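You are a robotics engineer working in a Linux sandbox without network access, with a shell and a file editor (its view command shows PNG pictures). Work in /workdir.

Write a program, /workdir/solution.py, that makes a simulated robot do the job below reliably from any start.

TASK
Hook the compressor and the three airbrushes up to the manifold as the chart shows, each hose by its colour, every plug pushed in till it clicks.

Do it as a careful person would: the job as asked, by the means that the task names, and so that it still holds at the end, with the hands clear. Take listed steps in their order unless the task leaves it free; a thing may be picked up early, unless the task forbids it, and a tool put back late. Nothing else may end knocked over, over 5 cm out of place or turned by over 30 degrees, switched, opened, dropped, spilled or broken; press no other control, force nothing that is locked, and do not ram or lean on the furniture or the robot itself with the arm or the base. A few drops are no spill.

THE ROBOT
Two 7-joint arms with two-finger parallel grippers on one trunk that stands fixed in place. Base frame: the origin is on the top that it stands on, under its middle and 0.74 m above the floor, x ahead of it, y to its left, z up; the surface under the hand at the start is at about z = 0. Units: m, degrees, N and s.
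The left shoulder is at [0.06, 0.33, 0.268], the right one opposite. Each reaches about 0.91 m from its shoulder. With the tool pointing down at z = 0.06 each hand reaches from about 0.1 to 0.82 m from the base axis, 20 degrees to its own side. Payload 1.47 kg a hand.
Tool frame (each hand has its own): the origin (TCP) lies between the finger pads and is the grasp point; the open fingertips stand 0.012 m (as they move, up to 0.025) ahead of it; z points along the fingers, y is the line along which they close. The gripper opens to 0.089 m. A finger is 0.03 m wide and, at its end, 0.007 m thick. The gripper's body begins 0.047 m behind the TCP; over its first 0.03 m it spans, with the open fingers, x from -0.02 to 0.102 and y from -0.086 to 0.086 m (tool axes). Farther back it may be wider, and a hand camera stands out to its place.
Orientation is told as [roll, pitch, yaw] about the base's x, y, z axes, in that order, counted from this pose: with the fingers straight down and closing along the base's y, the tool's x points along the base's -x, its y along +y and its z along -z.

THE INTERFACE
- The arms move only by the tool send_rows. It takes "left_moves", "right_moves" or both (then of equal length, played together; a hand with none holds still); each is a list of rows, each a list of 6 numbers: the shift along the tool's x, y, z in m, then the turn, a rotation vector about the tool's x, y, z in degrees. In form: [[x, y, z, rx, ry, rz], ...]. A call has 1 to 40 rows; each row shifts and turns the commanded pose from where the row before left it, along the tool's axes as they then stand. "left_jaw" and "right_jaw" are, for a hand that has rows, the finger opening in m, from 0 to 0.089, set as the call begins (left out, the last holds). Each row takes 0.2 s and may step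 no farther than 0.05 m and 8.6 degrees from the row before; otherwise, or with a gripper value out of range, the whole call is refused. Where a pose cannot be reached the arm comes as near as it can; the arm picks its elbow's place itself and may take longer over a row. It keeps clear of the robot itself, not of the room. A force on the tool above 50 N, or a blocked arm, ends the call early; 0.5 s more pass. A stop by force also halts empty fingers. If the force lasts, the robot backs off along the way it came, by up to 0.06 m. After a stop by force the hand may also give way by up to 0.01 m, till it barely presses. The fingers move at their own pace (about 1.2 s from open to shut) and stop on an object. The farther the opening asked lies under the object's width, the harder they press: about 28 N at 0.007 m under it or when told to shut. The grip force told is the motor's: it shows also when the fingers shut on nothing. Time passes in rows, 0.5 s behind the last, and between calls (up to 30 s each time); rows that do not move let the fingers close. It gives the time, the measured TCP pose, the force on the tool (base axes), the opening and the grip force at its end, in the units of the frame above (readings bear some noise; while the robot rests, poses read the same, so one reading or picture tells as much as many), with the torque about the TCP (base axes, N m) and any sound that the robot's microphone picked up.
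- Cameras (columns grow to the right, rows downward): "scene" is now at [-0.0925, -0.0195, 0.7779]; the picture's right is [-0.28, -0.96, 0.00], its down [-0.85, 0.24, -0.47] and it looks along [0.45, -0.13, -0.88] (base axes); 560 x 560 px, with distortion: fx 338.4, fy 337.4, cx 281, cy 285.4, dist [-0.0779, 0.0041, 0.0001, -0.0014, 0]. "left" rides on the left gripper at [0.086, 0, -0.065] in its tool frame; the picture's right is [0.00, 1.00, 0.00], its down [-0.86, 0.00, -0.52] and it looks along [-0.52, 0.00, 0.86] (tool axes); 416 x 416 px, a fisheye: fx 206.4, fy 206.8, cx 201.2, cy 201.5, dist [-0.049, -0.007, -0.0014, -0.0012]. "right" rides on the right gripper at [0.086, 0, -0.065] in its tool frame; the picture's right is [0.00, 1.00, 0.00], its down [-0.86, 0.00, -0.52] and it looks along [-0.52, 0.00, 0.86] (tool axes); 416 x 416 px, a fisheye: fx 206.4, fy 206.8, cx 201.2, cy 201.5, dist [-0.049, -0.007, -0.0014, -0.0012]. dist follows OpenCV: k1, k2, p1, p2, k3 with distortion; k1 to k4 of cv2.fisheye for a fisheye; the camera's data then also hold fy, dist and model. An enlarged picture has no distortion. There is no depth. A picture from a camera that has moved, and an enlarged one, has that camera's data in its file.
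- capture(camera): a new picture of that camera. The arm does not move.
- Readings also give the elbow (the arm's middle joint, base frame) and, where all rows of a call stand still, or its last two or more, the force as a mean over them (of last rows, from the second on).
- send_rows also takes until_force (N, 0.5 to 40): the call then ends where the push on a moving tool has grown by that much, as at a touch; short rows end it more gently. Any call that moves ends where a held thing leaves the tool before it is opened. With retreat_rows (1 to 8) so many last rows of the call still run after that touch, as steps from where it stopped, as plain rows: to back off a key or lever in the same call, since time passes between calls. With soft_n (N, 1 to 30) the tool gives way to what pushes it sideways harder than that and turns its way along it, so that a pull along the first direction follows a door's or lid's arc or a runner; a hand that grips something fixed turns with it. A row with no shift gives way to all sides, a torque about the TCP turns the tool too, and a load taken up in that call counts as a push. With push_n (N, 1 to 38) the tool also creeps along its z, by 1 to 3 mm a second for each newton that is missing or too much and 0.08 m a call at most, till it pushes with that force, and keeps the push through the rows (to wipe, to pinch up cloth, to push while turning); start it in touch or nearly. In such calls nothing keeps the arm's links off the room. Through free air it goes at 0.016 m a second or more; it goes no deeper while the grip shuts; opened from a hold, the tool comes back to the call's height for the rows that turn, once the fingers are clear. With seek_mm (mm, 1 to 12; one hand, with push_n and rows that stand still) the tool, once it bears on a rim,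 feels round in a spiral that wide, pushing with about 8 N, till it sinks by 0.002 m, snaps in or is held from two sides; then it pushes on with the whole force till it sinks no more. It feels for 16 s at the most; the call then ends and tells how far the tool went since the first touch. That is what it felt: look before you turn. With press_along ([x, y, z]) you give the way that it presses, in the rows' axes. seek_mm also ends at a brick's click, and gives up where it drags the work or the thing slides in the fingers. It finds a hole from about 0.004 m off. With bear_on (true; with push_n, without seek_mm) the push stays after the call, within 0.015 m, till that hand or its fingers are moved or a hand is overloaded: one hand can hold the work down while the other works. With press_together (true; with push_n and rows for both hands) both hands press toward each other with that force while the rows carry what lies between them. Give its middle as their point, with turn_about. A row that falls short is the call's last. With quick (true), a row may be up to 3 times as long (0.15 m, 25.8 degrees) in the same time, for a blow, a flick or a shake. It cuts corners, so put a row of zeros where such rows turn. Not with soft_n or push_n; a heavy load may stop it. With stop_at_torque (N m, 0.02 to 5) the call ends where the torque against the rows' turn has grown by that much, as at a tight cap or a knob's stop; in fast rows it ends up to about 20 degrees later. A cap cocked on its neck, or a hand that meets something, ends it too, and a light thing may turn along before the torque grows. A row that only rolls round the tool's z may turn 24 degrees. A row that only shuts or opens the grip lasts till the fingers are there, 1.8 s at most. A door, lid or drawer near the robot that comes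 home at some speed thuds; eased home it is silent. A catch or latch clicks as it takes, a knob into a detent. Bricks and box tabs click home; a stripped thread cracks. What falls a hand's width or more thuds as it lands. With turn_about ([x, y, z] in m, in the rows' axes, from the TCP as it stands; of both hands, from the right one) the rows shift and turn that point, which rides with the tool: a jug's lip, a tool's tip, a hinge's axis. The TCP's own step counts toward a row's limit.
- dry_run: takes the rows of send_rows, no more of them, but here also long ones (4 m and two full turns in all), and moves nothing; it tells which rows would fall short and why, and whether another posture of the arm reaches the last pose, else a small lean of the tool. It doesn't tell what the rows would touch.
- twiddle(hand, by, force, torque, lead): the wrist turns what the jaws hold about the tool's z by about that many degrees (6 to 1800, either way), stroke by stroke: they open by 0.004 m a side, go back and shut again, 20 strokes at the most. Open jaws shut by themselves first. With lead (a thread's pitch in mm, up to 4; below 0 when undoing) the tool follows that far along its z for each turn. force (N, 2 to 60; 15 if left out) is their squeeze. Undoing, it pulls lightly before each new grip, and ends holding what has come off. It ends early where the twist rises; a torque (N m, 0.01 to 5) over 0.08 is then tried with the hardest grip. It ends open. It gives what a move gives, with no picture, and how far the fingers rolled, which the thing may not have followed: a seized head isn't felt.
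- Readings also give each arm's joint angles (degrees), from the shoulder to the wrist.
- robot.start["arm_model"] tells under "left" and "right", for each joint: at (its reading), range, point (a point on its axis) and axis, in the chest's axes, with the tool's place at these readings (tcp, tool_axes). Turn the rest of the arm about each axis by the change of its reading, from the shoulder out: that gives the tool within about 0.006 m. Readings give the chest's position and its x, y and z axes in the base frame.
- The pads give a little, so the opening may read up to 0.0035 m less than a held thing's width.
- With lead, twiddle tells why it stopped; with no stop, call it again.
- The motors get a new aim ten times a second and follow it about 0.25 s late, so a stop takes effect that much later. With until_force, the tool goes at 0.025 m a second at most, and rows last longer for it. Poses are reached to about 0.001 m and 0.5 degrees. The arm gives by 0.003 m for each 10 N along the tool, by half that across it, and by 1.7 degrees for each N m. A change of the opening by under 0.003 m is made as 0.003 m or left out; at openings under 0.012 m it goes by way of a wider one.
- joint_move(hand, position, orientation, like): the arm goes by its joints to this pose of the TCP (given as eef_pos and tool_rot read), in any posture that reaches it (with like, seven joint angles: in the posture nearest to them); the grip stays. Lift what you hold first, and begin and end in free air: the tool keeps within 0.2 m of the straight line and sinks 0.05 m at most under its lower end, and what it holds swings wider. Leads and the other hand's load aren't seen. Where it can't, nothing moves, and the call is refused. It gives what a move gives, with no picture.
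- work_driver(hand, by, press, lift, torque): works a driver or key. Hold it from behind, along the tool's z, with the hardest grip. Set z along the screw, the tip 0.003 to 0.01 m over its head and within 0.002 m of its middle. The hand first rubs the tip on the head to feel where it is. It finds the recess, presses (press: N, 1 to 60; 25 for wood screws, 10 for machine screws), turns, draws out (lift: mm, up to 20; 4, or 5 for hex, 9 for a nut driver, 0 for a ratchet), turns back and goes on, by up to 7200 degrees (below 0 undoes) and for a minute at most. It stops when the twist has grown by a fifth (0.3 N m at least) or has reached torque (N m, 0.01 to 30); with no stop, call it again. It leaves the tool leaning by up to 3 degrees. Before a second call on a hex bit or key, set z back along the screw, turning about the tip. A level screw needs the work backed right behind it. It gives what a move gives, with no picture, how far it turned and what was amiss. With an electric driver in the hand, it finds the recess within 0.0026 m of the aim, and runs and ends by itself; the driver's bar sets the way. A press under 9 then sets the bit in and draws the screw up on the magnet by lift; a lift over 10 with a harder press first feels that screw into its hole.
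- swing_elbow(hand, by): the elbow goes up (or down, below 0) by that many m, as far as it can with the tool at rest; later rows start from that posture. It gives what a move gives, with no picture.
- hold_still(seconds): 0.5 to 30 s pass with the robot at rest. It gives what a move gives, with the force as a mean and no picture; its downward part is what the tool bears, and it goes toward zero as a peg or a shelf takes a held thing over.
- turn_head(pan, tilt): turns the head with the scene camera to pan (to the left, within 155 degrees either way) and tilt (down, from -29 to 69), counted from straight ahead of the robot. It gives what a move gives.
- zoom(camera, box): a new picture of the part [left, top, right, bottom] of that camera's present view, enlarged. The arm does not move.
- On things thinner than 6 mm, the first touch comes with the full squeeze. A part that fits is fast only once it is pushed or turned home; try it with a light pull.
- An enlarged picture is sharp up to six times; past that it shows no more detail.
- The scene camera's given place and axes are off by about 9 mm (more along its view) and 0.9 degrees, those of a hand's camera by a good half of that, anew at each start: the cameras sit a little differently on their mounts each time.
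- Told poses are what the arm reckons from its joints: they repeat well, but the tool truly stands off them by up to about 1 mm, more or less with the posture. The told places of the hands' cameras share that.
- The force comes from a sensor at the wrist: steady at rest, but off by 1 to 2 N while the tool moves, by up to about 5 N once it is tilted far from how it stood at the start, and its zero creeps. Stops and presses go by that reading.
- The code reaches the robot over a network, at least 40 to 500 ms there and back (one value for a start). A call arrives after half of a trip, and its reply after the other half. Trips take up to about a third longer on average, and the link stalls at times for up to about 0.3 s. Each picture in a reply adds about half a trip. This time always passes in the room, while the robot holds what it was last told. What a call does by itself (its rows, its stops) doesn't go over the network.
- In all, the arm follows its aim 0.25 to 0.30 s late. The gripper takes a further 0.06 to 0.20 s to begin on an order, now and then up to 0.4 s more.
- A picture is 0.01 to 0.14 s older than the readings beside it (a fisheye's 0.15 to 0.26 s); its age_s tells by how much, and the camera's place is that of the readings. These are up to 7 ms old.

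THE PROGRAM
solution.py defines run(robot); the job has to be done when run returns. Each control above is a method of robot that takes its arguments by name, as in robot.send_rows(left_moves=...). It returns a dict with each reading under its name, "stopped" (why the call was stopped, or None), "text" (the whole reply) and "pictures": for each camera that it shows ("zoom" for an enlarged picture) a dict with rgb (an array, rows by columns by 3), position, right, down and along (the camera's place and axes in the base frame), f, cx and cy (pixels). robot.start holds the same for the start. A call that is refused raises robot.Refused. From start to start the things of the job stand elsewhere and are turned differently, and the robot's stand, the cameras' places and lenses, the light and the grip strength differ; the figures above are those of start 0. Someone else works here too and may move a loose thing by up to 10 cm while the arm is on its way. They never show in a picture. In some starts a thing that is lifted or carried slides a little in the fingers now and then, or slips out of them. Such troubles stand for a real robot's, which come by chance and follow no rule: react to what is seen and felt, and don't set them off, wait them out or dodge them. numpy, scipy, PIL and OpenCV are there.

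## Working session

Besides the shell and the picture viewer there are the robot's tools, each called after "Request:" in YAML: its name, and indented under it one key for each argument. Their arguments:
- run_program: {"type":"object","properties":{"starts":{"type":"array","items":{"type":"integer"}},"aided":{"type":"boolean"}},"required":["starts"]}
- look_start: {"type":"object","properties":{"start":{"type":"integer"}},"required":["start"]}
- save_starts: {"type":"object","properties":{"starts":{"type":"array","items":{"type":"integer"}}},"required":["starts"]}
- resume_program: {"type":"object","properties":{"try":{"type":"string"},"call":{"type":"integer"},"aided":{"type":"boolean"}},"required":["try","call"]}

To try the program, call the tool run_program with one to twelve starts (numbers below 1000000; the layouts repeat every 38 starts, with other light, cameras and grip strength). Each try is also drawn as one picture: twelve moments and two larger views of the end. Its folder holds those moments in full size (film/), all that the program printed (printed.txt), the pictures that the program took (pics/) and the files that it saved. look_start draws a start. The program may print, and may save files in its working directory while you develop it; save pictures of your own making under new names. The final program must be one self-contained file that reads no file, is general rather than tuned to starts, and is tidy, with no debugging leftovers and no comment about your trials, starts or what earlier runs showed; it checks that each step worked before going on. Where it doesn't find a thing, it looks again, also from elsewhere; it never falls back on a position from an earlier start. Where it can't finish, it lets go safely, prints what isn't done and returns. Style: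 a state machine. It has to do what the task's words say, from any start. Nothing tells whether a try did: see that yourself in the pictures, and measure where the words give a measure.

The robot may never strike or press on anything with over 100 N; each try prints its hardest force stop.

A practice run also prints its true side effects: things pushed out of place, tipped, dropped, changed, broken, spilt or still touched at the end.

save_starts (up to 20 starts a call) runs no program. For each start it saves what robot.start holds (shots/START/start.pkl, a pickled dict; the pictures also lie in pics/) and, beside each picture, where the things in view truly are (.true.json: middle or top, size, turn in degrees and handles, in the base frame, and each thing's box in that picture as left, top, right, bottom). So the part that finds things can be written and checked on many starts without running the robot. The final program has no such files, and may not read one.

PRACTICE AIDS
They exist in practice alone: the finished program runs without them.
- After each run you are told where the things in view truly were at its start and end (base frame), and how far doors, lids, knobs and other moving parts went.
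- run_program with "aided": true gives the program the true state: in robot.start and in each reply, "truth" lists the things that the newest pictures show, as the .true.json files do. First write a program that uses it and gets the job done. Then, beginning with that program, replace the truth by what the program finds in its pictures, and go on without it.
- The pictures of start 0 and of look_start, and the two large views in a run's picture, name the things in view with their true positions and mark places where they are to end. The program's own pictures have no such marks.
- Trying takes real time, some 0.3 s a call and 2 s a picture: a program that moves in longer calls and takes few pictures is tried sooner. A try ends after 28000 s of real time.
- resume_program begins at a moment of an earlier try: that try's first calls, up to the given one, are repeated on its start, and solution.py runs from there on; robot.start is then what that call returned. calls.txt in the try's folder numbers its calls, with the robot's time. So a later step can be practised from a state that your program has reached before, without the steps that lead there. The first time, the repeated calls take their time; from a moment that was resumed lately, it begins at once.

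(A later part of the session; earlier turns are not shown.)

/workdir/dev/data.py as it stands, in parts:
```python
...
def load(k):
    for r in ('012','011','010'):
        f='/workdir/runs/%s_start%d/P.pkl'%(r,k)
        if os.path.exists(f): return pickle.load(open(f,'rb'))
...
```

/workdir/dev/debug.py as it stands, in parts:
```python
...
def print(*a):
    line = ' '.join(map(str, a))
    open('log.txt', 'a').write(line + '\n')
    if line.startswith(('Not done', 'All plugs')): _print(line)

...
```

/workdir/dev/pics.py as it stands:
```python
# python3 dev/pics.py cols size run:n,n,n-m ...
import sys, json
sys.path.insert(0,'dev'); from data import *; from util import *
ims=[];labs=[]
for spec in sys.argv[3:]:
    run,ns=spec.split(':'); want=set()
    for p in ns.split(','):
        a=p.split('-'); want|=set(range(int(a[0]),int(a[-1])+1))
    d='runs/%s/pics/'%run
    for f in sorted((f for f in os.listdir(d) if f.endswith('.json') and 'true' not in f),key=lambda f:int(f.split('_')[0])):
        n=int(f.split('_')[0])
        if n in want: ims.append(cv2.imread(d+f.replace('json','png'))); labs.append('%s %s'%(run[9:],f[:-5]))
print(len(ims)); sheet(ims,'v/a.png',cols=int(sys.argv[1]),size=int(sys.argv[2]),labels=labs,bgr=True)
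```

Request:
run_program:
  starts: [56,53,48]

```text
start 56: the program ran to its end; ended at 880 s after 545 calls; force stops 0; side effects: none; picture: runs/041_start56/film.png
truly, at the start (base frame, m): black airbrush hose middle [0.414, -0.111, 0.004]; black hose plug middle [0.427, 0.112, 0.007], turned -3.0 degrees; black hose plug middle [0.401, -0.333, 0.007], turned -3.0 degrees; pink airbrush hose middle [0.354, -0.208, 0.004]; pink hose plug middle [0.351, 0.09, 0.007], turned 1.0 degrees; pink hose plug middle [0.358, -0.506, 0.007], turned 1.0 degrees; blue airbrush hose middle [0.282, -0.243, 0.004]; blue hose plug middle [0.273, 0.055, 0.007], turned 2.0 degrees; blue hose plug middle [0.292, -0.541, 0.007], turned 2.0 degrees; teal airbrush hose middle [0.223, -0.209, 0.003]; teal hose plug middle [0.239, 0.134, 0.007], turned -3.0 degrees; teal hose plug middle [0.208, -0.552, 0.007], turned -3.0 degrees; bench compressor middle [0.598, 0.083, 0.061], turned -116.0 degrees; teal airbrush middle [0.518, -0.49, 0.103], turned -90.0 degrees; pink airbrush middle [0.518, -0.32, 0.103], turned -90.0 degrees
truly, at the end (base frame, m): black airbrush hose middle [0.376, 0.078, 0.031]; black hose plug middle [0.503, 0.129, 0.055], turned -115.0 degrees; black hose plug middle [0.464, -0.015, 0.055], turned 91.0 degrees; pink airbrush hose middle [0.321, -0.247, 0.043]; pink hose plug middle [0.464, -0.135, 0.055], turned -91.0 degrees; pink hose plug middle [0.464, -0.32, 0.093], turned -89.0 degrees; blue airbrush hose middle [0.319, -0.305, 0.038]; blue hose plug middle [0.464, -0.195, 0.055], turned -88.0 degrees; blue hose plug middle [0.464, -0.405, 0.093], turned 91.0 degrees; teal airbrush hose middle [0.319, -0.277, 0.038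]; teal hose plug middle [0.464, -0.075, 0.055], turned -88.0 degrees; teal hose plug middle [0.464, -0.49, 0.093], turned 89.0 degrees; teal airbrush middle [0.518, -0.49, 0.103], turned -90.0 degrees; blue airbrush middle [0.518, -0.405, 0.103], turned -90.0 degrees; pink airbrush middle [0.518, -0.32, 0.103], turned -90.0 degrees; hook-up chart middle [0.682, -0.277, 0.188], turned -84.0 degrees
manifold IN: the black plug is in
compressor: the black plug is in
port 3: the blue plug is in
port 2: the pink plug is in
port 1: the teal plug is in
pink airbrush: the pink plug is in
blue airbrush: the blue plug is in
teal airbrush: the teal plug is in
All plugs have clicked in.

start 53: the program ran to its end; ended at 1307 s after 693 calls; force stops 0; side effects: none; picture: runs/041_start53/film.png
truly, at the start (base frame, m): black airbrush hose middle [0.456, -0.043, 0.004]; black hose plug middle [0.484, 0.179, 0.007], turned -7.0 degrees; black hose plug middle [0.429, -0.264, 0.007], turned -7.0 degrees; pink airbrush hose middle [0.429, -0.033, 0.004]; pink hose plug middle [0.481, 0.26, 0.007], turned -10.0 degrees; pink hose plug middle [0.377, -0.326, 0.007], turned -10.0 degrees; blue airbrush hose middle [0.323, -0.171, 0.004]; blue hose plug middle [0.317, 0.127, 0.007], turned 1.0 degrees; blue hose plug middle [0.329, -0.469, 0.007], turned 1.0 degrees; teal airbrush hose middle [0.205, -0.046, 0.003]; teal hose plug middle [0.217, 0.297, 0.007], turned -2.0 degrees; teal hose plug middle [0.193, -0.389, 0.007], turned -2.0 degrees; pink airbrush middle [0.518, -0.22, 0.103], turned -90.0 degrees; bench compressor middle [0.629, 0.25, 0.061], turned -61.0 degrees; blue airbrush middle [0.518, -0.305, 0.103], turned -90.0 degrees; hook-up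 chart middle [0.679, -0.122, 0.188], turned -97.0 degrees
truly, at the end (base frame, m): black airbrush hose middle [0.399, 0.141, 0.029]; black hose plug middle [0.545, 0.201, 0.055], turned -61.0 degrees; black hose plug middle [0.464, 0.085, 0.055], turned 92.0 degrees; pink airbrush hose middle [0.322, -0.148, 0.041]; pink hose plug middle [0.464, -0.035, 0.055], turned -92.0 degrees; pink hose plug middle [0.464, -0.22, 0.093], turned -89.0 degrees; blue airbrush hose middle [0.318, -0.201, 0.037]; blue hose plug middle [0.464, -0.095, 0.055], turned -88.0 degrees; blue hose plug middle [0.464, -0.305, 0.093], turned 92.0 degrees; teal airbrush hose middle [0.318, -0.181, 0.039]; teal hose plug middle [0.464, 0.025, 0.055], turned -87.0 degrees; teal hose plug middle [0.464, -0.39, 0.093], turned 93.0 degrees; teal airbrush middle [0.518, -0.39, 0.103], turned -90.0 degrees; blue airbrush middle [0.518, -0.305, 0.103], turned -90.0 degrees; pink airbrush middle [0.518, -0.22, 0.103], turned -90.0 degrees; bench compressor middle [0.639, 0.255, 0.061], turned -60.0 degrees
manifold IN: the black plug is in
port 3: the blue plug is in
port 2: the pink plug is in
port 1: the teal plug is in
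compressor: the black plug is in
pink airbrush: the pink plug is in
blue airbrush: the blue plug is in
teal airbrush: the teal plug is in
All plugs have clicked in.

start 48: the program ran to its end; ended at 1240 s after 720 calls; force stops 0; side effects: none; picture: runs/041_start48/film.png
truly, at the start (base frame, m): black airbrush hose middle [0.454, 0.088, 0.004]; black hose plug middle [0.426, 0.309, 0.007], turned 6.0 degrees; black hose plug middle [0.482, -0.133, 0.007], turned 7.0 degrees; pink airbrush hose middle [0.412, -0.103, 0.004]; pink hose plug middle [0.458, 0.191, 0.008], turned -20.0 degrees; pink hose plug middle [0.377, -0.399, 0.007], turned -7.0 degrees; blue airbrush hose middle [0.302, -0.172, 0.004]; blue hose plug middle [0.28, 0.126, 0.007], turned 4.0 degrees; blue hose plug middle [0.324, -0.469, 0.007], turned 4.0 degrees; teal airbrush hose middle [0.193, 0.027, 0.003]; teal hose plug middle [0.214, 0.369, 0.007], turned -4.0 degrees; teal hose plug middle [0.172, -0.316, 0.007], turned -3.0 degrees; pink airbrush middle [0.518, -0.22, 0.103], turned -90.0 degrees; blue airbrush middle [0.518, -0.305, 0.103], turned -90.0 degrees; teal airbrush middle [0.518, -0.39, 0.103], turned -90.0 degrees; hook-up chart middle [0.675, -0.121, 0.188], turned -86.0 degrees
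truly, at the end (base frame, m): black airbrush hose middle [0.365, 0.157, 0.035]; black hose plug middle [0.491, 0.231, 0.055], turned 102.0 degrees; black hose plug middle [0.464, 0.085, 0.055], turned -89.0 degrees; pink airbrush hose middle [0.32, -0.143, 0.036]; pink hose plug middle [0.464, -0.035, 0.055], turned -88.0 degrees; pink hose plug middle [0.464, -0.22, 0.093], turned 94.0 degrees; blue airbrush hose middle [0.318, -0.208, 0.038]; blue hose plug middle [0.464, -0.095, 0.055], turned -88.0 degrees; blue hose plug middle [0.464, -0.305, 0.092], turned 94.0 degrees; teal airbrush hose middle [0.319, -0.174, 0.04]; teal hose plug middle [0.464, 0.025, 0.055], turned -88.0 degrees; teal hose plug middle [0.464, -0.39, 0.093], turned 89.0 degrees; teal airbrush middle [0.518, -0.39, 0.103], turned -90.0 degrees; blue airbrush middle [0.518, -0.305, 0.103], turned -90.0 degrees; pink airbrush middle [0.518, -0.22, 0.103], turned -90.0 degrees; bench compressor middle [0.596, 0.249, 0.061], turned -80.0 degrees
manifold IN: the black plug is in
compressor: the black plug is in
port 3: the blue plug is in
port 2: the pink plug is in
port 1: the teal plug is in
pink airbrush: the pink plug is in
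blue airbrush: the blue plug is in
fetch: there is no room for the fingers
teal airbrush: the teal plug is in
All plugs have clicked in.
```

Request:
run_program:
  starts: [20,21,22,23,24,25]

```text
start 20: the program ran to its end; ended at 972 s after 643 calls; force stops 0; side effects: none; picture: runs/042_start20/film.png
truly, at the start (base frame, m): black airbrush hose middle [0.333, 0.054, 0.004]; black hose plug middle [0.316, 0.275, 0.007], turned -3.0 degrees; black hose plug middle [0.375, -0.164, 0.007], turned 10.0 degrees; pink airbrush hose middle [0.341, -0.047, 0.005]; pink hose plug middle [0.373, 0.249, 0.007], turned -5.0 degrees; pink hose plug middle [0.313, -0.343, 0.007], turned -5.0 degrees; blue airbrush hose middle [0.262, -0.15, 0.004]; blue hose plug middle [0.256, 0.148, 0.007], turned 1.0 degrees; blue hose plug middle [0.269, -0.448, 0.007], turned 1.0 degrees; teal airbrush hose middle [0.182, -0.218, 0.003]; teal hose plug middle [0.144, 0.123, 0.007], turned 6.0 degrees; teal hose plug middle [0.22, -0.559, 0.007], turned 6.0 degrees; pink airbrush middle [0.468, -0.27, 0.103], turned -90.0 degrees; blue airbrush middle [0.468, -0.355, 0.103], turned -90.0 degrees; bench compressor middle [0.52, 0.154, 0.061], turned -62.0 degrees; hook-up chart middle [0.643, -0.192, 0.188], turned -89.0 degrees
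truly, at the end (base frame, m): black airbrush hose middle [0.324, 0.025, 0.042]; black hose plug middle [0.426, 0.104, 0.055], turned 119.0 degrees; black hose plug middle [0.414, 0.035, 0.055], turned 90.0 degrees; pink airbrush hose middle [0.276, -0.2, 0.04]; pink hose plug middle [0.414, -0.085, 0.055], turned 93.0 degrees; pink hose plug middle [0.414, -0.27, 0.093], turned -89.0 degrees; blue airbrush hose middle [0.268, -0.254, 0.037]; blue hose plug middle [0.414, -0.145, 0.055], turned -88.0 degrees; blue hose plug middle [0.414, -0.355, 0.093], turned 91.0 degrees; teal airbrush hose middle [0.268, -0.231, 0.039]; teal hose plug middle [0.414, -0.025, 0.055], turned -88.0 degrees; teal hose plug middle [0.414, -0.44, 0.093], turned 90.0 degrees; teal airbrush middle [0.468, -0.44, 0.103], turned -90.0 degrees; blue airbrush middle [0.468, -0.355, 0.103], turned -90.0 degrees; pink airbrush middle [0.468, -0.27, 0.103], turned -90.0 degrees; bench compressor middle [0.52, 0.154, 0.061], turned -62.0 degrees
manifold IN: the black plug is in
compressor: the black plug is in
port 3: the blue plug is in
port 2: the pink plug is in
port 1: the teal plug is in
pink airbrush: the pink plug is in
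blue airbrush: the blue plug is in
teal airbrush: the teal plug is in
All plugs have clicked in.

start 21: the program ran to its end; ended at 1117 s after 716 calls; force stops 0; side effects: none; picture: runs/042_start21/film.png
truly, at the start (base frame, m): black airbrush hose middle [0.44, 0.121, 0.004]; black hose plug middle [0.427, 0.344, 0.007], turned 3.0 degrees; black hose plug middle [0.453, -0.101, 0.007], turned 3.0 degrees; pink airbrush hose middle [0.357, 0.064, 0.004]; pink hose plug middle [0.387, 0.357, 0.007], turned 0.0 degrees; pink hose plug middle [0.352, -0.231, 0.007], turned 4.0 degrees; blue airbrush hose middle [0.393, -0.017, 0.005]; blue hose plug middle [0.328, 0.26, 0.008], turned 29.0 degrees; blue hose plug middle [0.378, -0.313, 0.007], turned -3.0 degrees; teal airbrush hose middle [0.262, -0.111, 0.003]; teal hose plug middle [0.256, 0.232, 0.007], turned 1.0 degrees; teal hose plug middle [0.269, -0.454, 0.007], turned 1.0 degrees; pink airbrush middle [0.518, -0.17, 0.103], turned -90.0 degrees; blue airbrush middle [0.518, -0.255, 0.103], turned -90.0 degrees; teal airbrush middle [0.518, -0.34, 0.103], turned -90.0 degrees; hook-up chart middle [0.683, -0.103, 0.188], turned -94.0 degrees
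truly, at the end (base frame, m): black airbrush hose middle [0.398, 0.238, 0.03]; black hose plug middle [0.542, 0.285, 0.055], turned -109.0 degrees; black hose plug middle [0.464, 0.135, 0.055], turned 90.0 degrees; pink airbrush hose middle [0.325, -0.1, 0.038]; pink hose plug middle [0.464, 0.015, 0.055], turned 92.0 degrees; pink hose plug middle [0.464, -0.17, 0.093], turned 89.0 degrees; blue airbrush hose middle [0.321, -0.15, 0.04]; blue hose plug middle [0.464, -0.045, 0.055], turned 93.0 degrees; blue hose plug middle [0.464, -0.255, 0.093], turned -87.0 degrees; teal airbrush hose middle [0.32, -0.129, 0.035]; teal hose plug middle [0.464, 0.075, 0.055], turned -87.0 degrees; teal hose plug middle [0.464, -0.34, 0.093], turned 89.0 degrees; teal airbrush middle [0.518, -0.34, 0.103], turned -90.0 degrees; blue airbrush middle [0.518, -0.255, 0.103], turned -90.0 degrees; pink airbrush middle [0.518, -0.17, 0.103], turned -90.0 degrees
manifold IN: the black plug is in
compressor: the black plug is in
port 3: the blue plug is in
fetch: the fingers don't get down to the bench
port 2: the pink plug is in
port 1: the teal plug is in
pick: there is no room for the fingers
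pink airbrush: the pink plug is in
blue airbrush: the blue plug is in
teal airbrush: the teal plug is in
All plugs have clicked in.

start 22: the program ran to its end; ended at 906 s after 524 calls; force stops 0; side effects: none; picture: runs/042_start22/film.png
truly, at the start (base frame, m): black airbrush hose middle [0.439, 0.132, 0.004]; black hose plug middle [0.453, 0.354, 0.007], turned -4.0 degrees; black hose plug middle [0.424, -0.091, 0.007], turned -4.0 degrees; pink airbrush hose middle [0.358, -0.008, 0.004]; pink hose plug middle [0.384, 0.289, 0.007], turned -5.0 degrees; pink hose plug middle [0.332, -0.305, 0.007], turned -5.0 degrees; blue airbrush hose middle [0.303, -0.141, 0.005]; blue hose plug middle [0.275, 0.156, 0.008], turned 1.0 degrees; blue hose plug middle [0.331, -0.437, 0.007], turned 5.0 degrees; teal airbrush hose middle [0.296, 0.025, 0.003]; teal hose plug middle [0.372, 0.355, 0.007], turned -5.0 degrees; teal hose plug middle [0.238, -0.308, 0.007], turned 3.0 degrees; pink airbrush middle [0.518, -0.22, 0.103], turned -90.0 degrees; blue airbrush middle [0.518, -0.305, 0.103], turned -90.0 degrees; teal airbrush middle [0.518, -0.39, 0.103], turned -90.0 degrees; hook-up chart middle [0.659, -0.204, 0.188], turned -93.0 degrees
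truly, at the end (base frame, m): black airbrush hose middle [0.35, 0.171, 0.036]; black hose plug middle [0.455, 0.235, 0.055], turned 71.0 degrees; black hose plug middle [0.464, 0.085, 0.055], turned 90.0 degrees; pink airbrush hose middle [0.327, -0.153, 0.033]; pink hose plug middle [0.464, -0.035, 0.055], turned 90.0 degrees; pink hose plug middle [0.464, -0.22, 0.093], turned 91.0 degrees; blue airbrush hose middle [0.317, -0.203, 0.039]; blue hose plug middle [0.464, -0.095, 0.055], turned -88.0 degrees; blue hose plug middle [0.464, -0.305, 0.093], turned 92.0 degrees; teal airbrush hose middle [0.323, -0.174, 0.033]; teal hose plug middle [0.464, 0.025, 0.055], turned -89.0 degrees; teal hose plug middle [0.464, -0.39, 0.093], turned 89.0 degrees; teal airbrush middle [0.518, -0.39, 0.103], turned -90.0 degrees; blue airbrush middle [0.518, -0.305, 0.103], turned -90.0 degrees; bench compressor middle [0.555, 0.199, 0.061], turned -110.0 degrees; pink airbrush middle [0.518, -0.22, 0.103], turned -90.0 degrees
manifold IN: the black plug is in
compressor: the black plug is in
pick: there is no room for the fingers
port 3: the blue plug is in
port 2: the pink plug is in
port 1: the teal plug is in
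pink airbrush: the pink plug is in
blue airbrush: the blue plug is in
teal airbrush: the teal plug is in
All plugs have clicked in.

start 23: the program ran to its end; ended at 3274 s after 1802 calls; force stops 0; side effects: none; picture: runs/042_start23/film.png
truly, at the start (base frame, m): black airbrush hose middle [0.4, 0.043, 0.005]; black hose plug middle [0.348, 0.26, 0.007], turned 13.0 degrees; black hose plug middle [0.457, -0.172, 0.007], turned 14.0 degrees; pink airbrush hose middle [0.37, -0.017, 0.004]; pink hose plug middle [0.398, 0.279, 0.007], turned -1.0 degrees; pink hose plug middle [0.326, -0.31, 0.008], turned -23.0 degrees; blue airbrush hose middle [0.311, -0.254, 0.004]; blue hose plug middle [0.316, 0.043, 0.007], turned 0.0 degrees; blue hose plug middle [0.305, -0.552, 0.007], turned -1.0 degrees; teal airbrush hose middle [0.35, -0.22, 0.003]; teal hose plug middle [0.318, 0.122, 0.007], turned 9.0 degrees; teal hose plug middle [0.379, -0.561, 0.007], turned 5.0 degrees; pink airbrush middle [0.518, -0.27, 0.103], turned -90.0 degrees; blue airbrush middle [0.518, -0.355, 0.103], turned -90.0 degrees; teal airbrush middle [0.518, -0.44, 0.103], turned -90.0 degrees; hook-up chart middle [0.651, -0.214, 0.188], turned -90.0 degrees
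truly, at the end (base frame, m): black airbrush hose middle [0.329, 0.139, 0.02]; black hose plug middle [0.339, 0.338, 0.008], turned 161.0 degrees; black hose plug middle [0.464, 0.035, 0.055], turned 90.0 degrees; pink airbrush hose middle [0.32, -0.187, 0.035]; pink hose plug middle [0.464, -0.085, 0.055], turned 89.0 degrees; pink hose plug middle [0.464, -0.27, 0.093], turned 91.0 degrees; blue airbrush hose middle [0.317, -0.25, 0.04]; blue hose plug middle [0.464, -0.145, 0.055], turned -88.0 degrees; blue hose plug middle [0.464, -0.355, 0.093], turned 90.0 degrees; teal airbrush hose middle [0.323, -0.24, 0.038]; teal hose plug middle [0.464, -0.025, 0.055], turned -90.0 degrees; teal hose plug middle [0.464, -0.44, 0.093], turned -90.0 degrees; teal airbrush middle [0.518, -0.44, 0.103], turned -90.0 degrees; blue airbrush middle [0.518, -0.355, 0.103], turned -90.0 degrees; pink airbrush middle [0.518, -0.27, 0.103], turned -90.0 degrees
hand has no room at the socket
pick: the left hand has no room at the socket
pick: the left hand has no room at the socket
port 3: the blue plug is in
port 2: the pink plug is in
port 1: the teal plug is in
pick: the pink hose isn't where it lay
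pink airbrush: the pink plug is in
blue airbrush: the blue plug is in
teal airbrush: the teal plug is in
pick: the left hand has no room at the socket
pick: the left hand has no room at the socket
pick: the left hand has no room at the socket
pick: the left hand has no room at the socket
pick: the left hand has no room at the socket
pick: the left hand has no room at the socket
pick: the left hand has no room at the socket
pick: the left hand has no room at the socket
pick: the left hand has no room at the socket
pick: the left hand has no room at the socket
pick: the left hand has no room at the socket
pick: the left hand has no room at the socket
pick: the left hand has no room at the socket
pick: the left hand has no room at the socket
pick: the left hand has no room at the socket
pick: the left hand has no room at the socket
pick: the left hand has no room at the socket
pick: the left hand has no room at the socket
pick: the left hand has no room at the socket
pick: the left hand has no room at the socket
pick: the left hand has no room at the socket
pick: the left hand has no room at the socket
pick: the left hand has no room at the socket
pick: the left hand has no room at the socket
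pick: the left hand has no room at the socket
pick: the left hand has no room at the socket
pick: the left hand has no room at the socket
pick: the left hand has no room at the socket
pick: the left hand has no room at the socket
pick: the left hand has no room at the socket
pick: the left hand has no room at the socket
pick: the left hand has no room at the socket
pick: the left hand has no room at the socket
pick: the left hand has no room at the socket
pick: the left hand has no room at the socket
pick: the left hand has no room at the socket
pick: the left hand has no room at the socket
pick: the left hand has no room at the socket
pick: the left hand has no room at the socket
pick: the left hand has no room at the socket
pick: the left hand has no room at the socket
pick: the left hand has no room at the socket
pick: the left hand has no room at the socket
pick: the left hand has no room at the socket
pick: the left hand has no room at the socket
pick: the left hand has no room at the socket
Not done: the plug at compressor

start 24: the program ran to its end; ended at 1102 s after 630 calls; force stops 0; side effects: none; picture: runs/042_start24/film.png
truly, at the start (base frame, m): black airbrush hose middle [0.39, -0.025, 0.004]; black hose plug middle [0.392, 0.198, 0.007], turned 0.0 degrees; black hose plug middle [0.389, -0.248, 0.007], turned 0.0 degrees; pink airbrush hose middle [0.445, 0.02, 0.004]; pink hose plug middle [0.463, 0.318, 0.007], turned -3.0 degrees; pink hose plug middle [0.427, -0.277, 0.007], turned -3.0 degrees; blue airbrush hose middle [0.333, -0.09, 0.004]; blue hose plug middle [0.298, 0.206, 0.007], turned 7.0 degrees; blue hose plug middle [0.368, -0.386, 0.007], turned 7.0 degrees; teal airbrush hose middle [0.201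, -0.032, 0.003]; teal hose plug middle [0.204, 0.311, 0.007], turned -1.0 degrees; teal hose plug middle [0.198, -0.375, 0.007], turned -1.0 degrees; pink airbrush middle [0.518, -0.17, 0.103], turned -90.0 degrees; blue airbrush middle [0.518, -0.255, 0.103], turned -90.0 degrees; teal airbrush middle [0.518, -0.34, 0.103], turned -90.0 degrees; hook-up chart middle [0.692, -0.077, 0.188], turned -88.0 degrees
truly, at the end (base frame, m): black airbrush hose middle [0.382, 0.185, 0.032]; black hose plug middle [0.526, 0.221, 0.055], turned -81.0 degrees; black hose plug middle [0.464, 0.135, 0.055], turned 91.0 degrees; pink airbrush hose middle [0.319, -0.091, 0.038]; pink hose plug middle [0.464, 0.015, 0.055], turned -88.0 degrees; pink hose plug middle [0.464, -0.17, 0.093], turned 93.0 degrees; blue airbrush hose middle [0.318, -0.159, 0.042]; blue hose plug middle [0.464, -0.045, 0.055], turned -90.0 degrees; blue hose plug middle [0.464, -0.255, 0.093], turned -90.0 degrees; teal airbrush hose middle [0.318, -0.122, 0.044]; teal hose plug middle [0.464, 0.075, 0.055], turned -88.0 degrees; teal hose plug middle [0.464, -0.34, 0.093], turned 90.0 degrees; teal airbrush middle [0.518, -0.34, 0.103], turned -90.0 degrees; blue airbrush middle [0.518, -0.255, 0.103], turned -90.0 degrees; bench compressor middle [0.631, 0.24, 0.061], turned -79.0 degrees; pink airbrush middle [0.518, -0.17, 0.103], turned -90.0 degrees
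manifold IN: the black plug is in
compressor: the black plug is in
port 3: the blue plug is in
port 2: the pink plug is in
port 1: the teal plug is in
pink airbrush: the pink plug is in
blue airbrush: the blue plug is in
teal airbrush: the teal plug is in
All plugs have clicked in.

start 25: the program ran to its end; ended at 2587 s after 2092 calls; force stops 0; side effects: none; picture: runs/042_start25/film.png
truly, at the start (base frame, m): black hose plug middle [0.465, 0.223, 0.007], turned 3.0 degrees; black hose plug middle [0.491, -0.221, 0.007], turned -2.0 degrees; pink airbrush hose middle [0.322, -0.187, 0.006]; pink hose plug middle [0.324, 0.107, 0.007], turned -8.0 degrees; pink hose plug middle [0.397, -0.469, 0.007], turned 27.0 degrees; blue airbrush hose middle [0.301, -0.274, 0.004]; blue hose plug middle [0.284, 0.023, 0.007], turned 6.0 degrees; blue hose plug middle [0.301, -0.572, 0.007], turned 0.0 degrees; teal airbrush hose middle [0.268, -0.318, 0.003]; teal hose plug middle [0.268, 0.025, 0.007], turned 2.0 degrees; teal hose plug middle [0.264, -0.661, 0.007], turned -1.0 degrees; teal airbrush middle [0.468, -0.49, 0.103], turned -90.0 degrees; blue airbrush middle [0.468, -0.405, 0.103], turned -90.0 degrees; pink airbrush middle [0.468, -0.32, 0.103], turned -90.0 degrees; hook-up chart middle [0.627, -0.265, 0.188], turned -86.0 degrees; bench compressor middle [0.488, 0.084, 0.061], turned -118.0 degrees
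truly, at the end (base frame, m): black hose plug middle [0.464, 0.223, 0.007], turned 4.0 degrees; black hose plug middle [0.491, -0.221, 0.007], turned -2.0 degrees; pink airbrush hose middle [0.271, -0.251, 0.037]; pink hose plug middle [0.414, -0.135, 0.055], turned -88.0 degrees; pink hose plug middle [0.414, -0.32, 0.093], turned 93.0 degrees; blue airbrush hose middle [0.267, -0.307, 0.041]; blue hose plug middle [0.414, -0.195, 0.055], turned 89.0 degrees; blue hose plug middle [0.414, -0.405, 0.093], turned 91.0 degrees; teal airbrush hose middle [0.269, -0.288, 0.038]; teal hose plug middle [0.414, -0.075, 0.055], turned -87.0 degrees; teal hose plug middle [0.414, -0.49, 0.093], turned 91.0 degrees; teal airbrush middle [0.468, -0.49, 0.103], turned -90.0 degrees; blue airbrush middle [0.468, -0.405, 0.103], turned -90.0 degrees; pink airbrush middle [0.468, -0.32, 0.103], turned -90.0 degrees; hook-up chart middle [0.627, -0.265, 0.188], turned -86.0 degrees; bench compressor middle [0.488, 0.084, 0.061], turned -118.0 degrees
fetch: there is no room for the fingers
fetch: there is no room for the fingers
fetch: there is no room for the fingers
port 2: the pink plug is in
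port 1: the teal plug is in
rake: the fingers don't get down to the bench
port 3: the blue plug is in
pink airbrush: the pink plug is in
fetch: the right hand was held up on its way, or lost its load
blue airbrush: the blue plug is in
teal airbrush: the teal plug is in
choose: no plug or hose can be taken
choose: no plug or hose can be taken
choose: no plug or hose can be taken
choose: no plug or hose can be taken
choose: no plug or hose can be taken
choose: no plug or hose can be taken
choose: no plug or hose can be taken
choose: no plug or hose can be taken
choose: no plug or hose can be taken
choose: no plug or hose can be taken
choose: no plug or hose can be taken
choose: no plug or hose can be taken
choose: no plug or hose can be taken
choose: no plug or hose can be taken
choose: no plug or hose can be taken
choose: no plug or hose can be taken
choose: no plug or hose can be taken
choose: no plug or hose can be taken
choose: no plug or hose can be taken
choose: no plug or hose can be taken
choose: no plug or hose can be taken
choose: no plug or hose can be taken
choose: no plug or hose can be taken
choose: no plug or hose can be taken
choose: no plug or hose can be taken
choose: no plug or hose can be taken
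choose: no plug or hose can be taken
choose: no plug or hose can be taken
choose: no plug or hose can be taken
choose: no plug or hose can be taken
choose: no plug or hose can be taken
choose: no plug or hose can be taken
choose: no plug or hose can be taken
choose: no plug or hose can be taken
choose: no plug or hose can be taken
choose: no plug or hose can be taken
choose: no plug or hose can be taken
choose: no plug or hose can be taken
choose: no plug or hose can be taken
choose: no plug or hose can be taken
choose: no plug or hose can be taken
choose: no plug or hose can be taken
choose: no plug or hose can be taken
choose: no plug or hose can be taken
choose: no plug or hose can be taken
Not done: the plug at manifold IN, the plug at compressor
```

View /workdir/runs/042_start25/film.png

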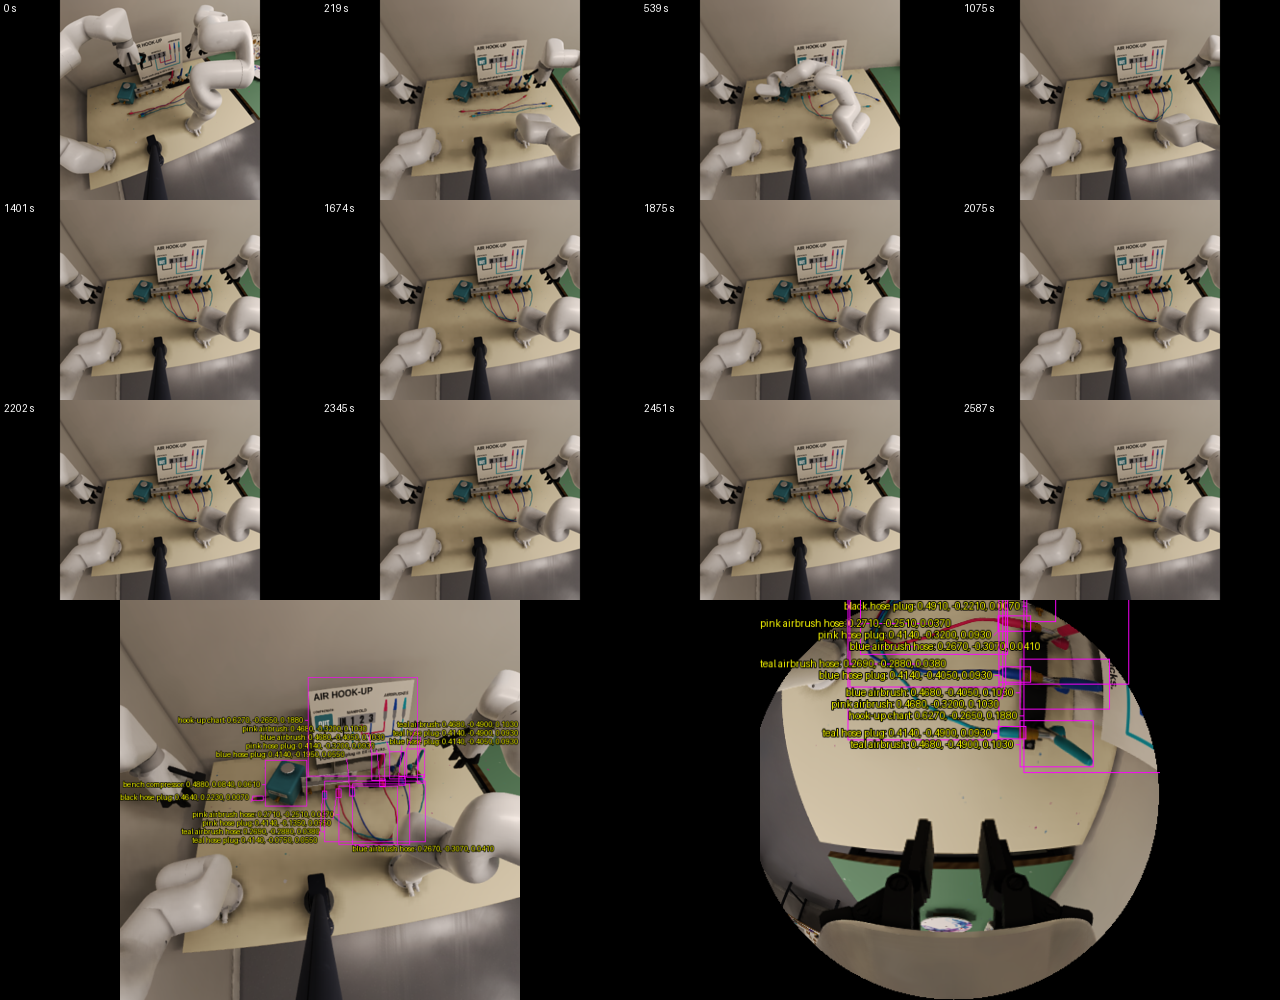

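View /workdir/runs/042_start23/film.png

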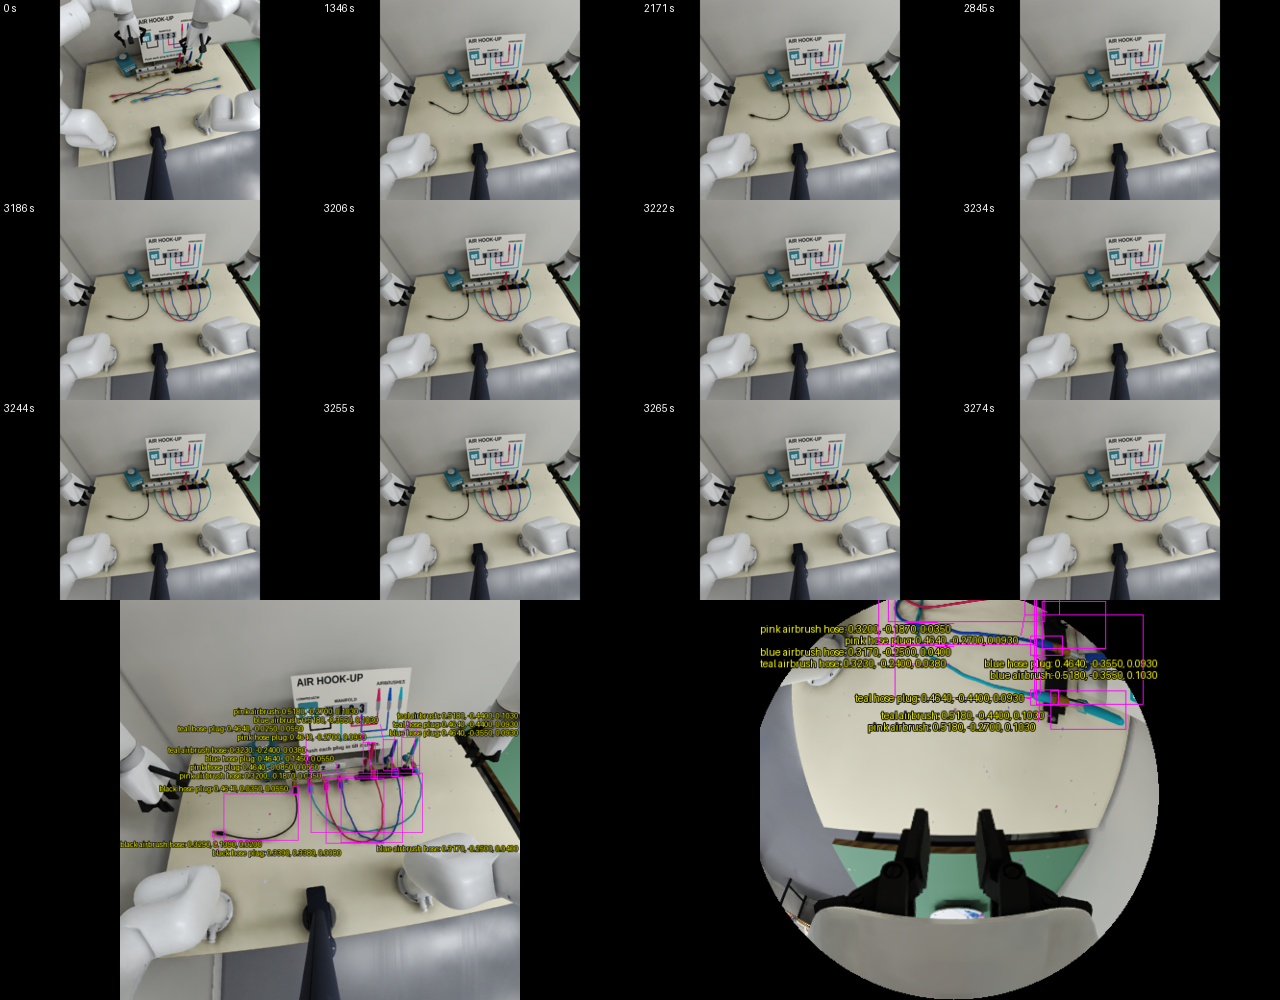

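Request:
save_starts:
  starts: [20,21,22,23,24,25]

```text
shots/20: start.pkl, pics/000_scene.true.json, pics/000_right.true.json, pics/000_left.true.json
shots/21: start.pkl, pics/000_scene.true.json, pics/000_right.true.json, pics/000_left.true.json
shots/22: start.pkl, pics/000_scene.true.json, pics/000_right.true.json, pics/000_left.true.json
shots/23: start.pkl, pics/000_scene.true.json, pics/000_right.true.json, pics/000_left.true.json
shots/24: start.pkl, pics/000_scene.true.json, pics/000_right.true.json, pics/000_left.true.json
shots/25: start.pkl, pics/000_scene.true.json, pics/000_right.true.json, pics/000_left.true.json
```

```bash
cd /workdir; cat dev/mock.py dev/t_fetch.py dev/tops.py; head -12 runs/042_start23/printed.txt
```

```text
import sys, time; sys.path.insert(0,'dev')
exec(open('dev/t_geo.py').read().split("if __name__=='__main__':\n  ims=[]\n  for k in (0,1,6,16)")[0])
_p=print; exec(open('dev/debug.py').read()); print=_p
np.set_printoptions(precision=2,suppress=True)
from multiprocessing import Pool
class R: pass
def put(rig,h,p,j=None,w=.03):
    a=rig.arms[h]; j=a.chain.postures(p.place,p.yaw,p.axes)[0][1] if j is None else j
    rig.readings.update({h+'_eef_pos':p.place,h+'_tool_rot':tool_angles(p.axes),h+'_joint angles':j,h+'_width':w})
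def mock(k):
    P=load(k); F=scene_fix(P); B=P['B']; C=P['C']; yaw=C['yaw']+90; S=np.array(C['centre'])-.095*heading(yaw); S[2]=.055
    r=R(); r.start=start(k); job=Job(r); rig=job.rig; rig.scene=View(P['scene'])
    tm=np.array([[B[0]-.043,B[1]+d,.055] for d in (.39,.33,.27,.21)]); ta=np.array([[B[0]-.043,B[1]+d,.093] for d in (.085,0,-.085)])
    job.bench=b=Bench(tm,ta,[TEAL,PINK,BLUE],[PINK,BLUE,TEAL],tm[0]+[.1,.03,0]); b.outlet=Socket('compressor',S,yaw,BLACK,'left',1); rig.boxes=b.boxes()
    for h in rig.arms: put(rig,h,PARKS[h])
    job.views,job.plugs=[],[]; job.add_views([View(P[n]).moved(*F) for n in 'LR'])
    return job
exec(open('dev/mock.py').read())
def one(k):
    job=mock(k); b=job.bench; T=TopView(job.views,[])
    cols=np.array([(0,0,0),(255,60,120),(40,60,255),(0,170,170),(230,170,0)])
    im=np.uint8(np.clip(255-T.paint@(255-cols)*.6,0,255)); pt=lambda p: tuple(int(x) for x in T.project(np.array(p)))
    im[:,int((b.manifold[0]+.1)/.002):]=235
    for s in b.sockets: cv2.circle(im,pt(s.mouth),5,(200,120,0),-1)
    out=[]
    for s in b.sockets:
        if s.stage==2 or job.direct_grasp(s): continue
        t0=time.time(); f=Fetch(job.rig,b,s,job.takers(s),job.views,job.plug_for(s),job.plug_for(b.mate(s))); m=f.best(); t=time.time()-t0
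        if not m: out.append('%s NONE %.0fs'%(s.name,t)); continue
        g=m.grasp; l,p,y=_D[id(m.lay)]; c=tuple(int(x) for x in cols[s.colour])
        out.append('%s%s %s%s l%.2f %s y%.0f c%.2f %.0fs'%(s.name[-4:],'' if f.plug else '?',g.arm.hand[0],'P' if g.part is PLUG else 'H',l,g.lean,g.yaw,m.cost,t))
        cv2.arrowedLine(im,pt(g.place),pt(m.lay.place),(0,160,0),2,tipLength=.15)
        cv2.line(im,pt(p-.025*heading(y)),pt(p+.025*heading(y)),c,5); cv2.line(im,pt(m.lay.place),pt(p),c,1)
    s=b.outlet; L=lambda l: None if l is None else (level_axes(s.yaw)@l).round()[:2]
    out.append('LEAN %s %s IN %s'%(L(job.lean_at(s,job.left,-STANDOFF,.0163)),[L(job.lean_at(s,job.right,STARTED_DEPTH,o,(0,-10,-20),15)) for o in (.03,.024)],job.lean_at(b.fixed[0],job.right,-STANDOFF,.0163)))
    return np.ascontiguousarray(im[100:700,80:360].transpose(1,0,2)[::-1,::-1]),'%d '%k+' | '.join(out).replace('array','')
if __name__=='__main__':
    res=Pool(2).map(one,range(20))
    for _,t in res: print(t)
    sheet([r[0] for r in res],'v/a.png',cols=4,size=(450,210),labels=range(20))
# top views of every inspect of a run: python3 dev/tops.py run [first last]
import sys, json
sys.path.insert(0,'dev'); from data import *; from util import *
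program(globals())
d='runs/%s/pics/'%sys.argv[1]
fs=sorted((f for f in os.listdir(d) if f.endswith('.json')),key=lambda f:int(f.split('_')[0]))
def view(f):
    j=json.load(open(d+f)); j['rgb']=cv2.imread(d+f.replace('json','png'))[:,:,::-1]; return View(j)
groups=[];cur=[]
for f in fs:
    j=json.load(open(d+f))
    if 'zoom' in f and j['position'][2]>.7 and j['f']<1500: cur.append(f)
    else:
        if len(cur)>=3: groups.append(cur[-3:])
        cur=[]
if len(cur)>=3: groups.append(cur[-3:])
a,b=(int(sys.argv[2]),int(sys.argv[3])) if len(sys.argv)>2 else (0,99)
ims=[];labs=[]
X,Y=np.meshgrid(np.arange(.62,.04,-.0022),np.arange(.5,-.68,-.0022),indexing='ij'); pts=np.dstack([X,Y,0*X+.004])
for i,g in list(enumerate(groups))[a:b]:
    im=np.zeros(X.shape+(3,),np.uint8)
    for f in g:
        v=view(f); m=v.covers(pts); im[m]=sample(np.ascontiguousarray(v.rgb),v.project(pts))[m]
    for x in (.2,.3,.4):
        for y in np.arange(-.6,.5,.1): cv2.circle(im,(int((.5-y)/.0022),int((.62-x)/.0022)),2 if abs(y)<.01 else 1,(0,0,0),-1)
    ims.append(im); labs.append('%d @%s'%(i,g[0][:-10]))
print(len(groups)); sheet(ims,'v/a.png',cols=3,labels=labs)
manifold IN: the black plug is in
pick: the left hand has no room at the socket
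pick: the left hand has no room at the socket
pick: the left hand has no room at the socket
port 3: the blue plug is in
port 2: the pink plug is in
port 1: the teal plug is in
pick: the pink hose isn't where it lay
pink airbrush: the pink plug is in
blue airbrush: the blue plug is in
teal airbrush: the teal plug is in
pick: the left hand has no room at the socket
```

```bash
cd /workdir && python3 - <<'EOF'
import json,glob
for k in (23,25):
    seen={}
    for f in glob.glob('shots/%d/pics/*.true.json'%k):
        d=json.load(open(f)); d=d if isinstance(d,list) else d.get('things',d)
        for t in d:
            if 'compressor' in t['name'] or 'black' in t['name']: seen[(t['name'],str(t.get('centre')))]=t
    for t in seen.values(): print(k,{a:b for a,b in t.items() if a not in('box',)})
EOF
ls runs/042_start25/pics | grep -v json | sed -n 1,60p | tr '\n' ' '; python3 dev/pics.py 3 420 042_start25:0-40 >/dev/null; cat dev/data.py | head -40
```

```text
23 {'name': 'black airbrush hose', 'centre': [0.4, 0.043, 0.005], 'corners': [[0.353, 0.237, 0.007], [0.451, -0.15, 0.007], [0.451, -0.15, 0.007], [0.353, 0.237, 0.007]], 'top_z': 0.008}
23 {'name': 'black hose plug', 'centre': [0.348, 0.26, 0.007], 'size': [0.016, 0.016, 0.05], 'yaw': 13.0, 'tilt': 90, 'foot_top_z': [-0.003, 0.018]}
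23 {'name': 'black hose plug', 'centre': [0.457, -0.172, 0.007], 'size': [0.016, 0.016, 0.05], 'yaw': 14.0, 'tilt': 90, 'foot_top_z': [-0.003, 0.018]}
25 {'name': 'black hose plug', 'centre': [0.465, 0.223, 0.007], 'size': [0.016, 0.016, 0.05], 'yaw': 3.0, 'tilt': 90, 'foot_top_z': [-0.003, 0.018]}
25 {'name': 'black hose plug', 'centre': [0.491, -0.221, 0.007], 'size': [0.016, 0.016, 0.05], 'yaw': -2.0, 'tilt': 90, 'foot_top_z': [-0.003, 0.018]}
25 {'name': 'bench compressor', 'centre': [0.488, 0.084, 0.061], 'size': [0.12, 0.19, 0.122], 'yaw': -118.0, 'tilt': 0, 'foot_top_z': [0.0, 0.122]}
000_left.png 000_right.png 000_scene.png 004_zoom.png 016_zoom.png 021_scene.png 022_zoom.png 023_zoom.png 024_zoom.png 025_zoom.png 032_zoom.png 033_zoom.png 034_zoom.png 035_zoom.png 045_zoom.png 046_zoom.png 047_zoom.png 051_zoom.png 052_zoom.png 053_scene.png 054_zoom.png 055_zoom.png 056_zoom.png 057_zoom.png 058_zoom.png 059_zoom.png 060_zoom.png 061_zoom.png 062_zoom.png 063_zoom.png 071_zoom.png 082_scene.png 083_zoom.png 084_zoom.png 085_zoom.png 086_zoom.png 087_zoom.png 088_zoom.png 089_zoom.png 090_zoom.png 091_zoom.png 092_zoom.png 1000_scene.png 1001_zoom.png 1002_zoom.png 1003_zoom.png 1004_zoom.png 1005_zoom.png 1006_zoom.png 1007_zoom.png 1008_zoom.png 1009_zoom.png 100_zoom.png 1010_zoom.png 1013_zoom.png 1014_zoom.png 1015_zoom.png 1016_zoom.png 1017_zoom.png 1018_zoom.png import pickle, glob, sys, os
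sys.path.insert(0,'/workdir/src'); sys.path.insert(0,'/workdir/dev')
def load(k):
    for r in ('012','011','010'):
        f='/workdir/runs/%s_start%d/P.pkl'%(r,k)
        if os.path.exists(f): return pickle.load(open(f,'rb'))
def start(k): return pickle.load(open('/workdir/shots/%d/start.pkl'%k,'rb'))
def truth_of(P,name):
    for v in P.values():
        if isinstance(v,dict) and v.get('truth'):
            for t in v['truth']:
                if t['name']==name: return t
def program(g):
    for f in sorted(glob.glob('/workdir/src/[a-z]_*.py')): exec(compile(open(f).read(),f,'exec'),g)
def pic(run,n):
    import json, cv2
    f=glob.glob('/workdir/runs/%s/pics/%03d_*.json'%(run,n))[0]
    j=json.load(open(f)); j['rgb']=cv2.imread(f.replace('.json','.png'))[:,:,::-1].copy(); return j
```

```bash
cd /workdir && python3 dev/pics.py 3 520 042_start25:22-23,32,54,55,71,100 042_start23:54-56
```

```text
7
```

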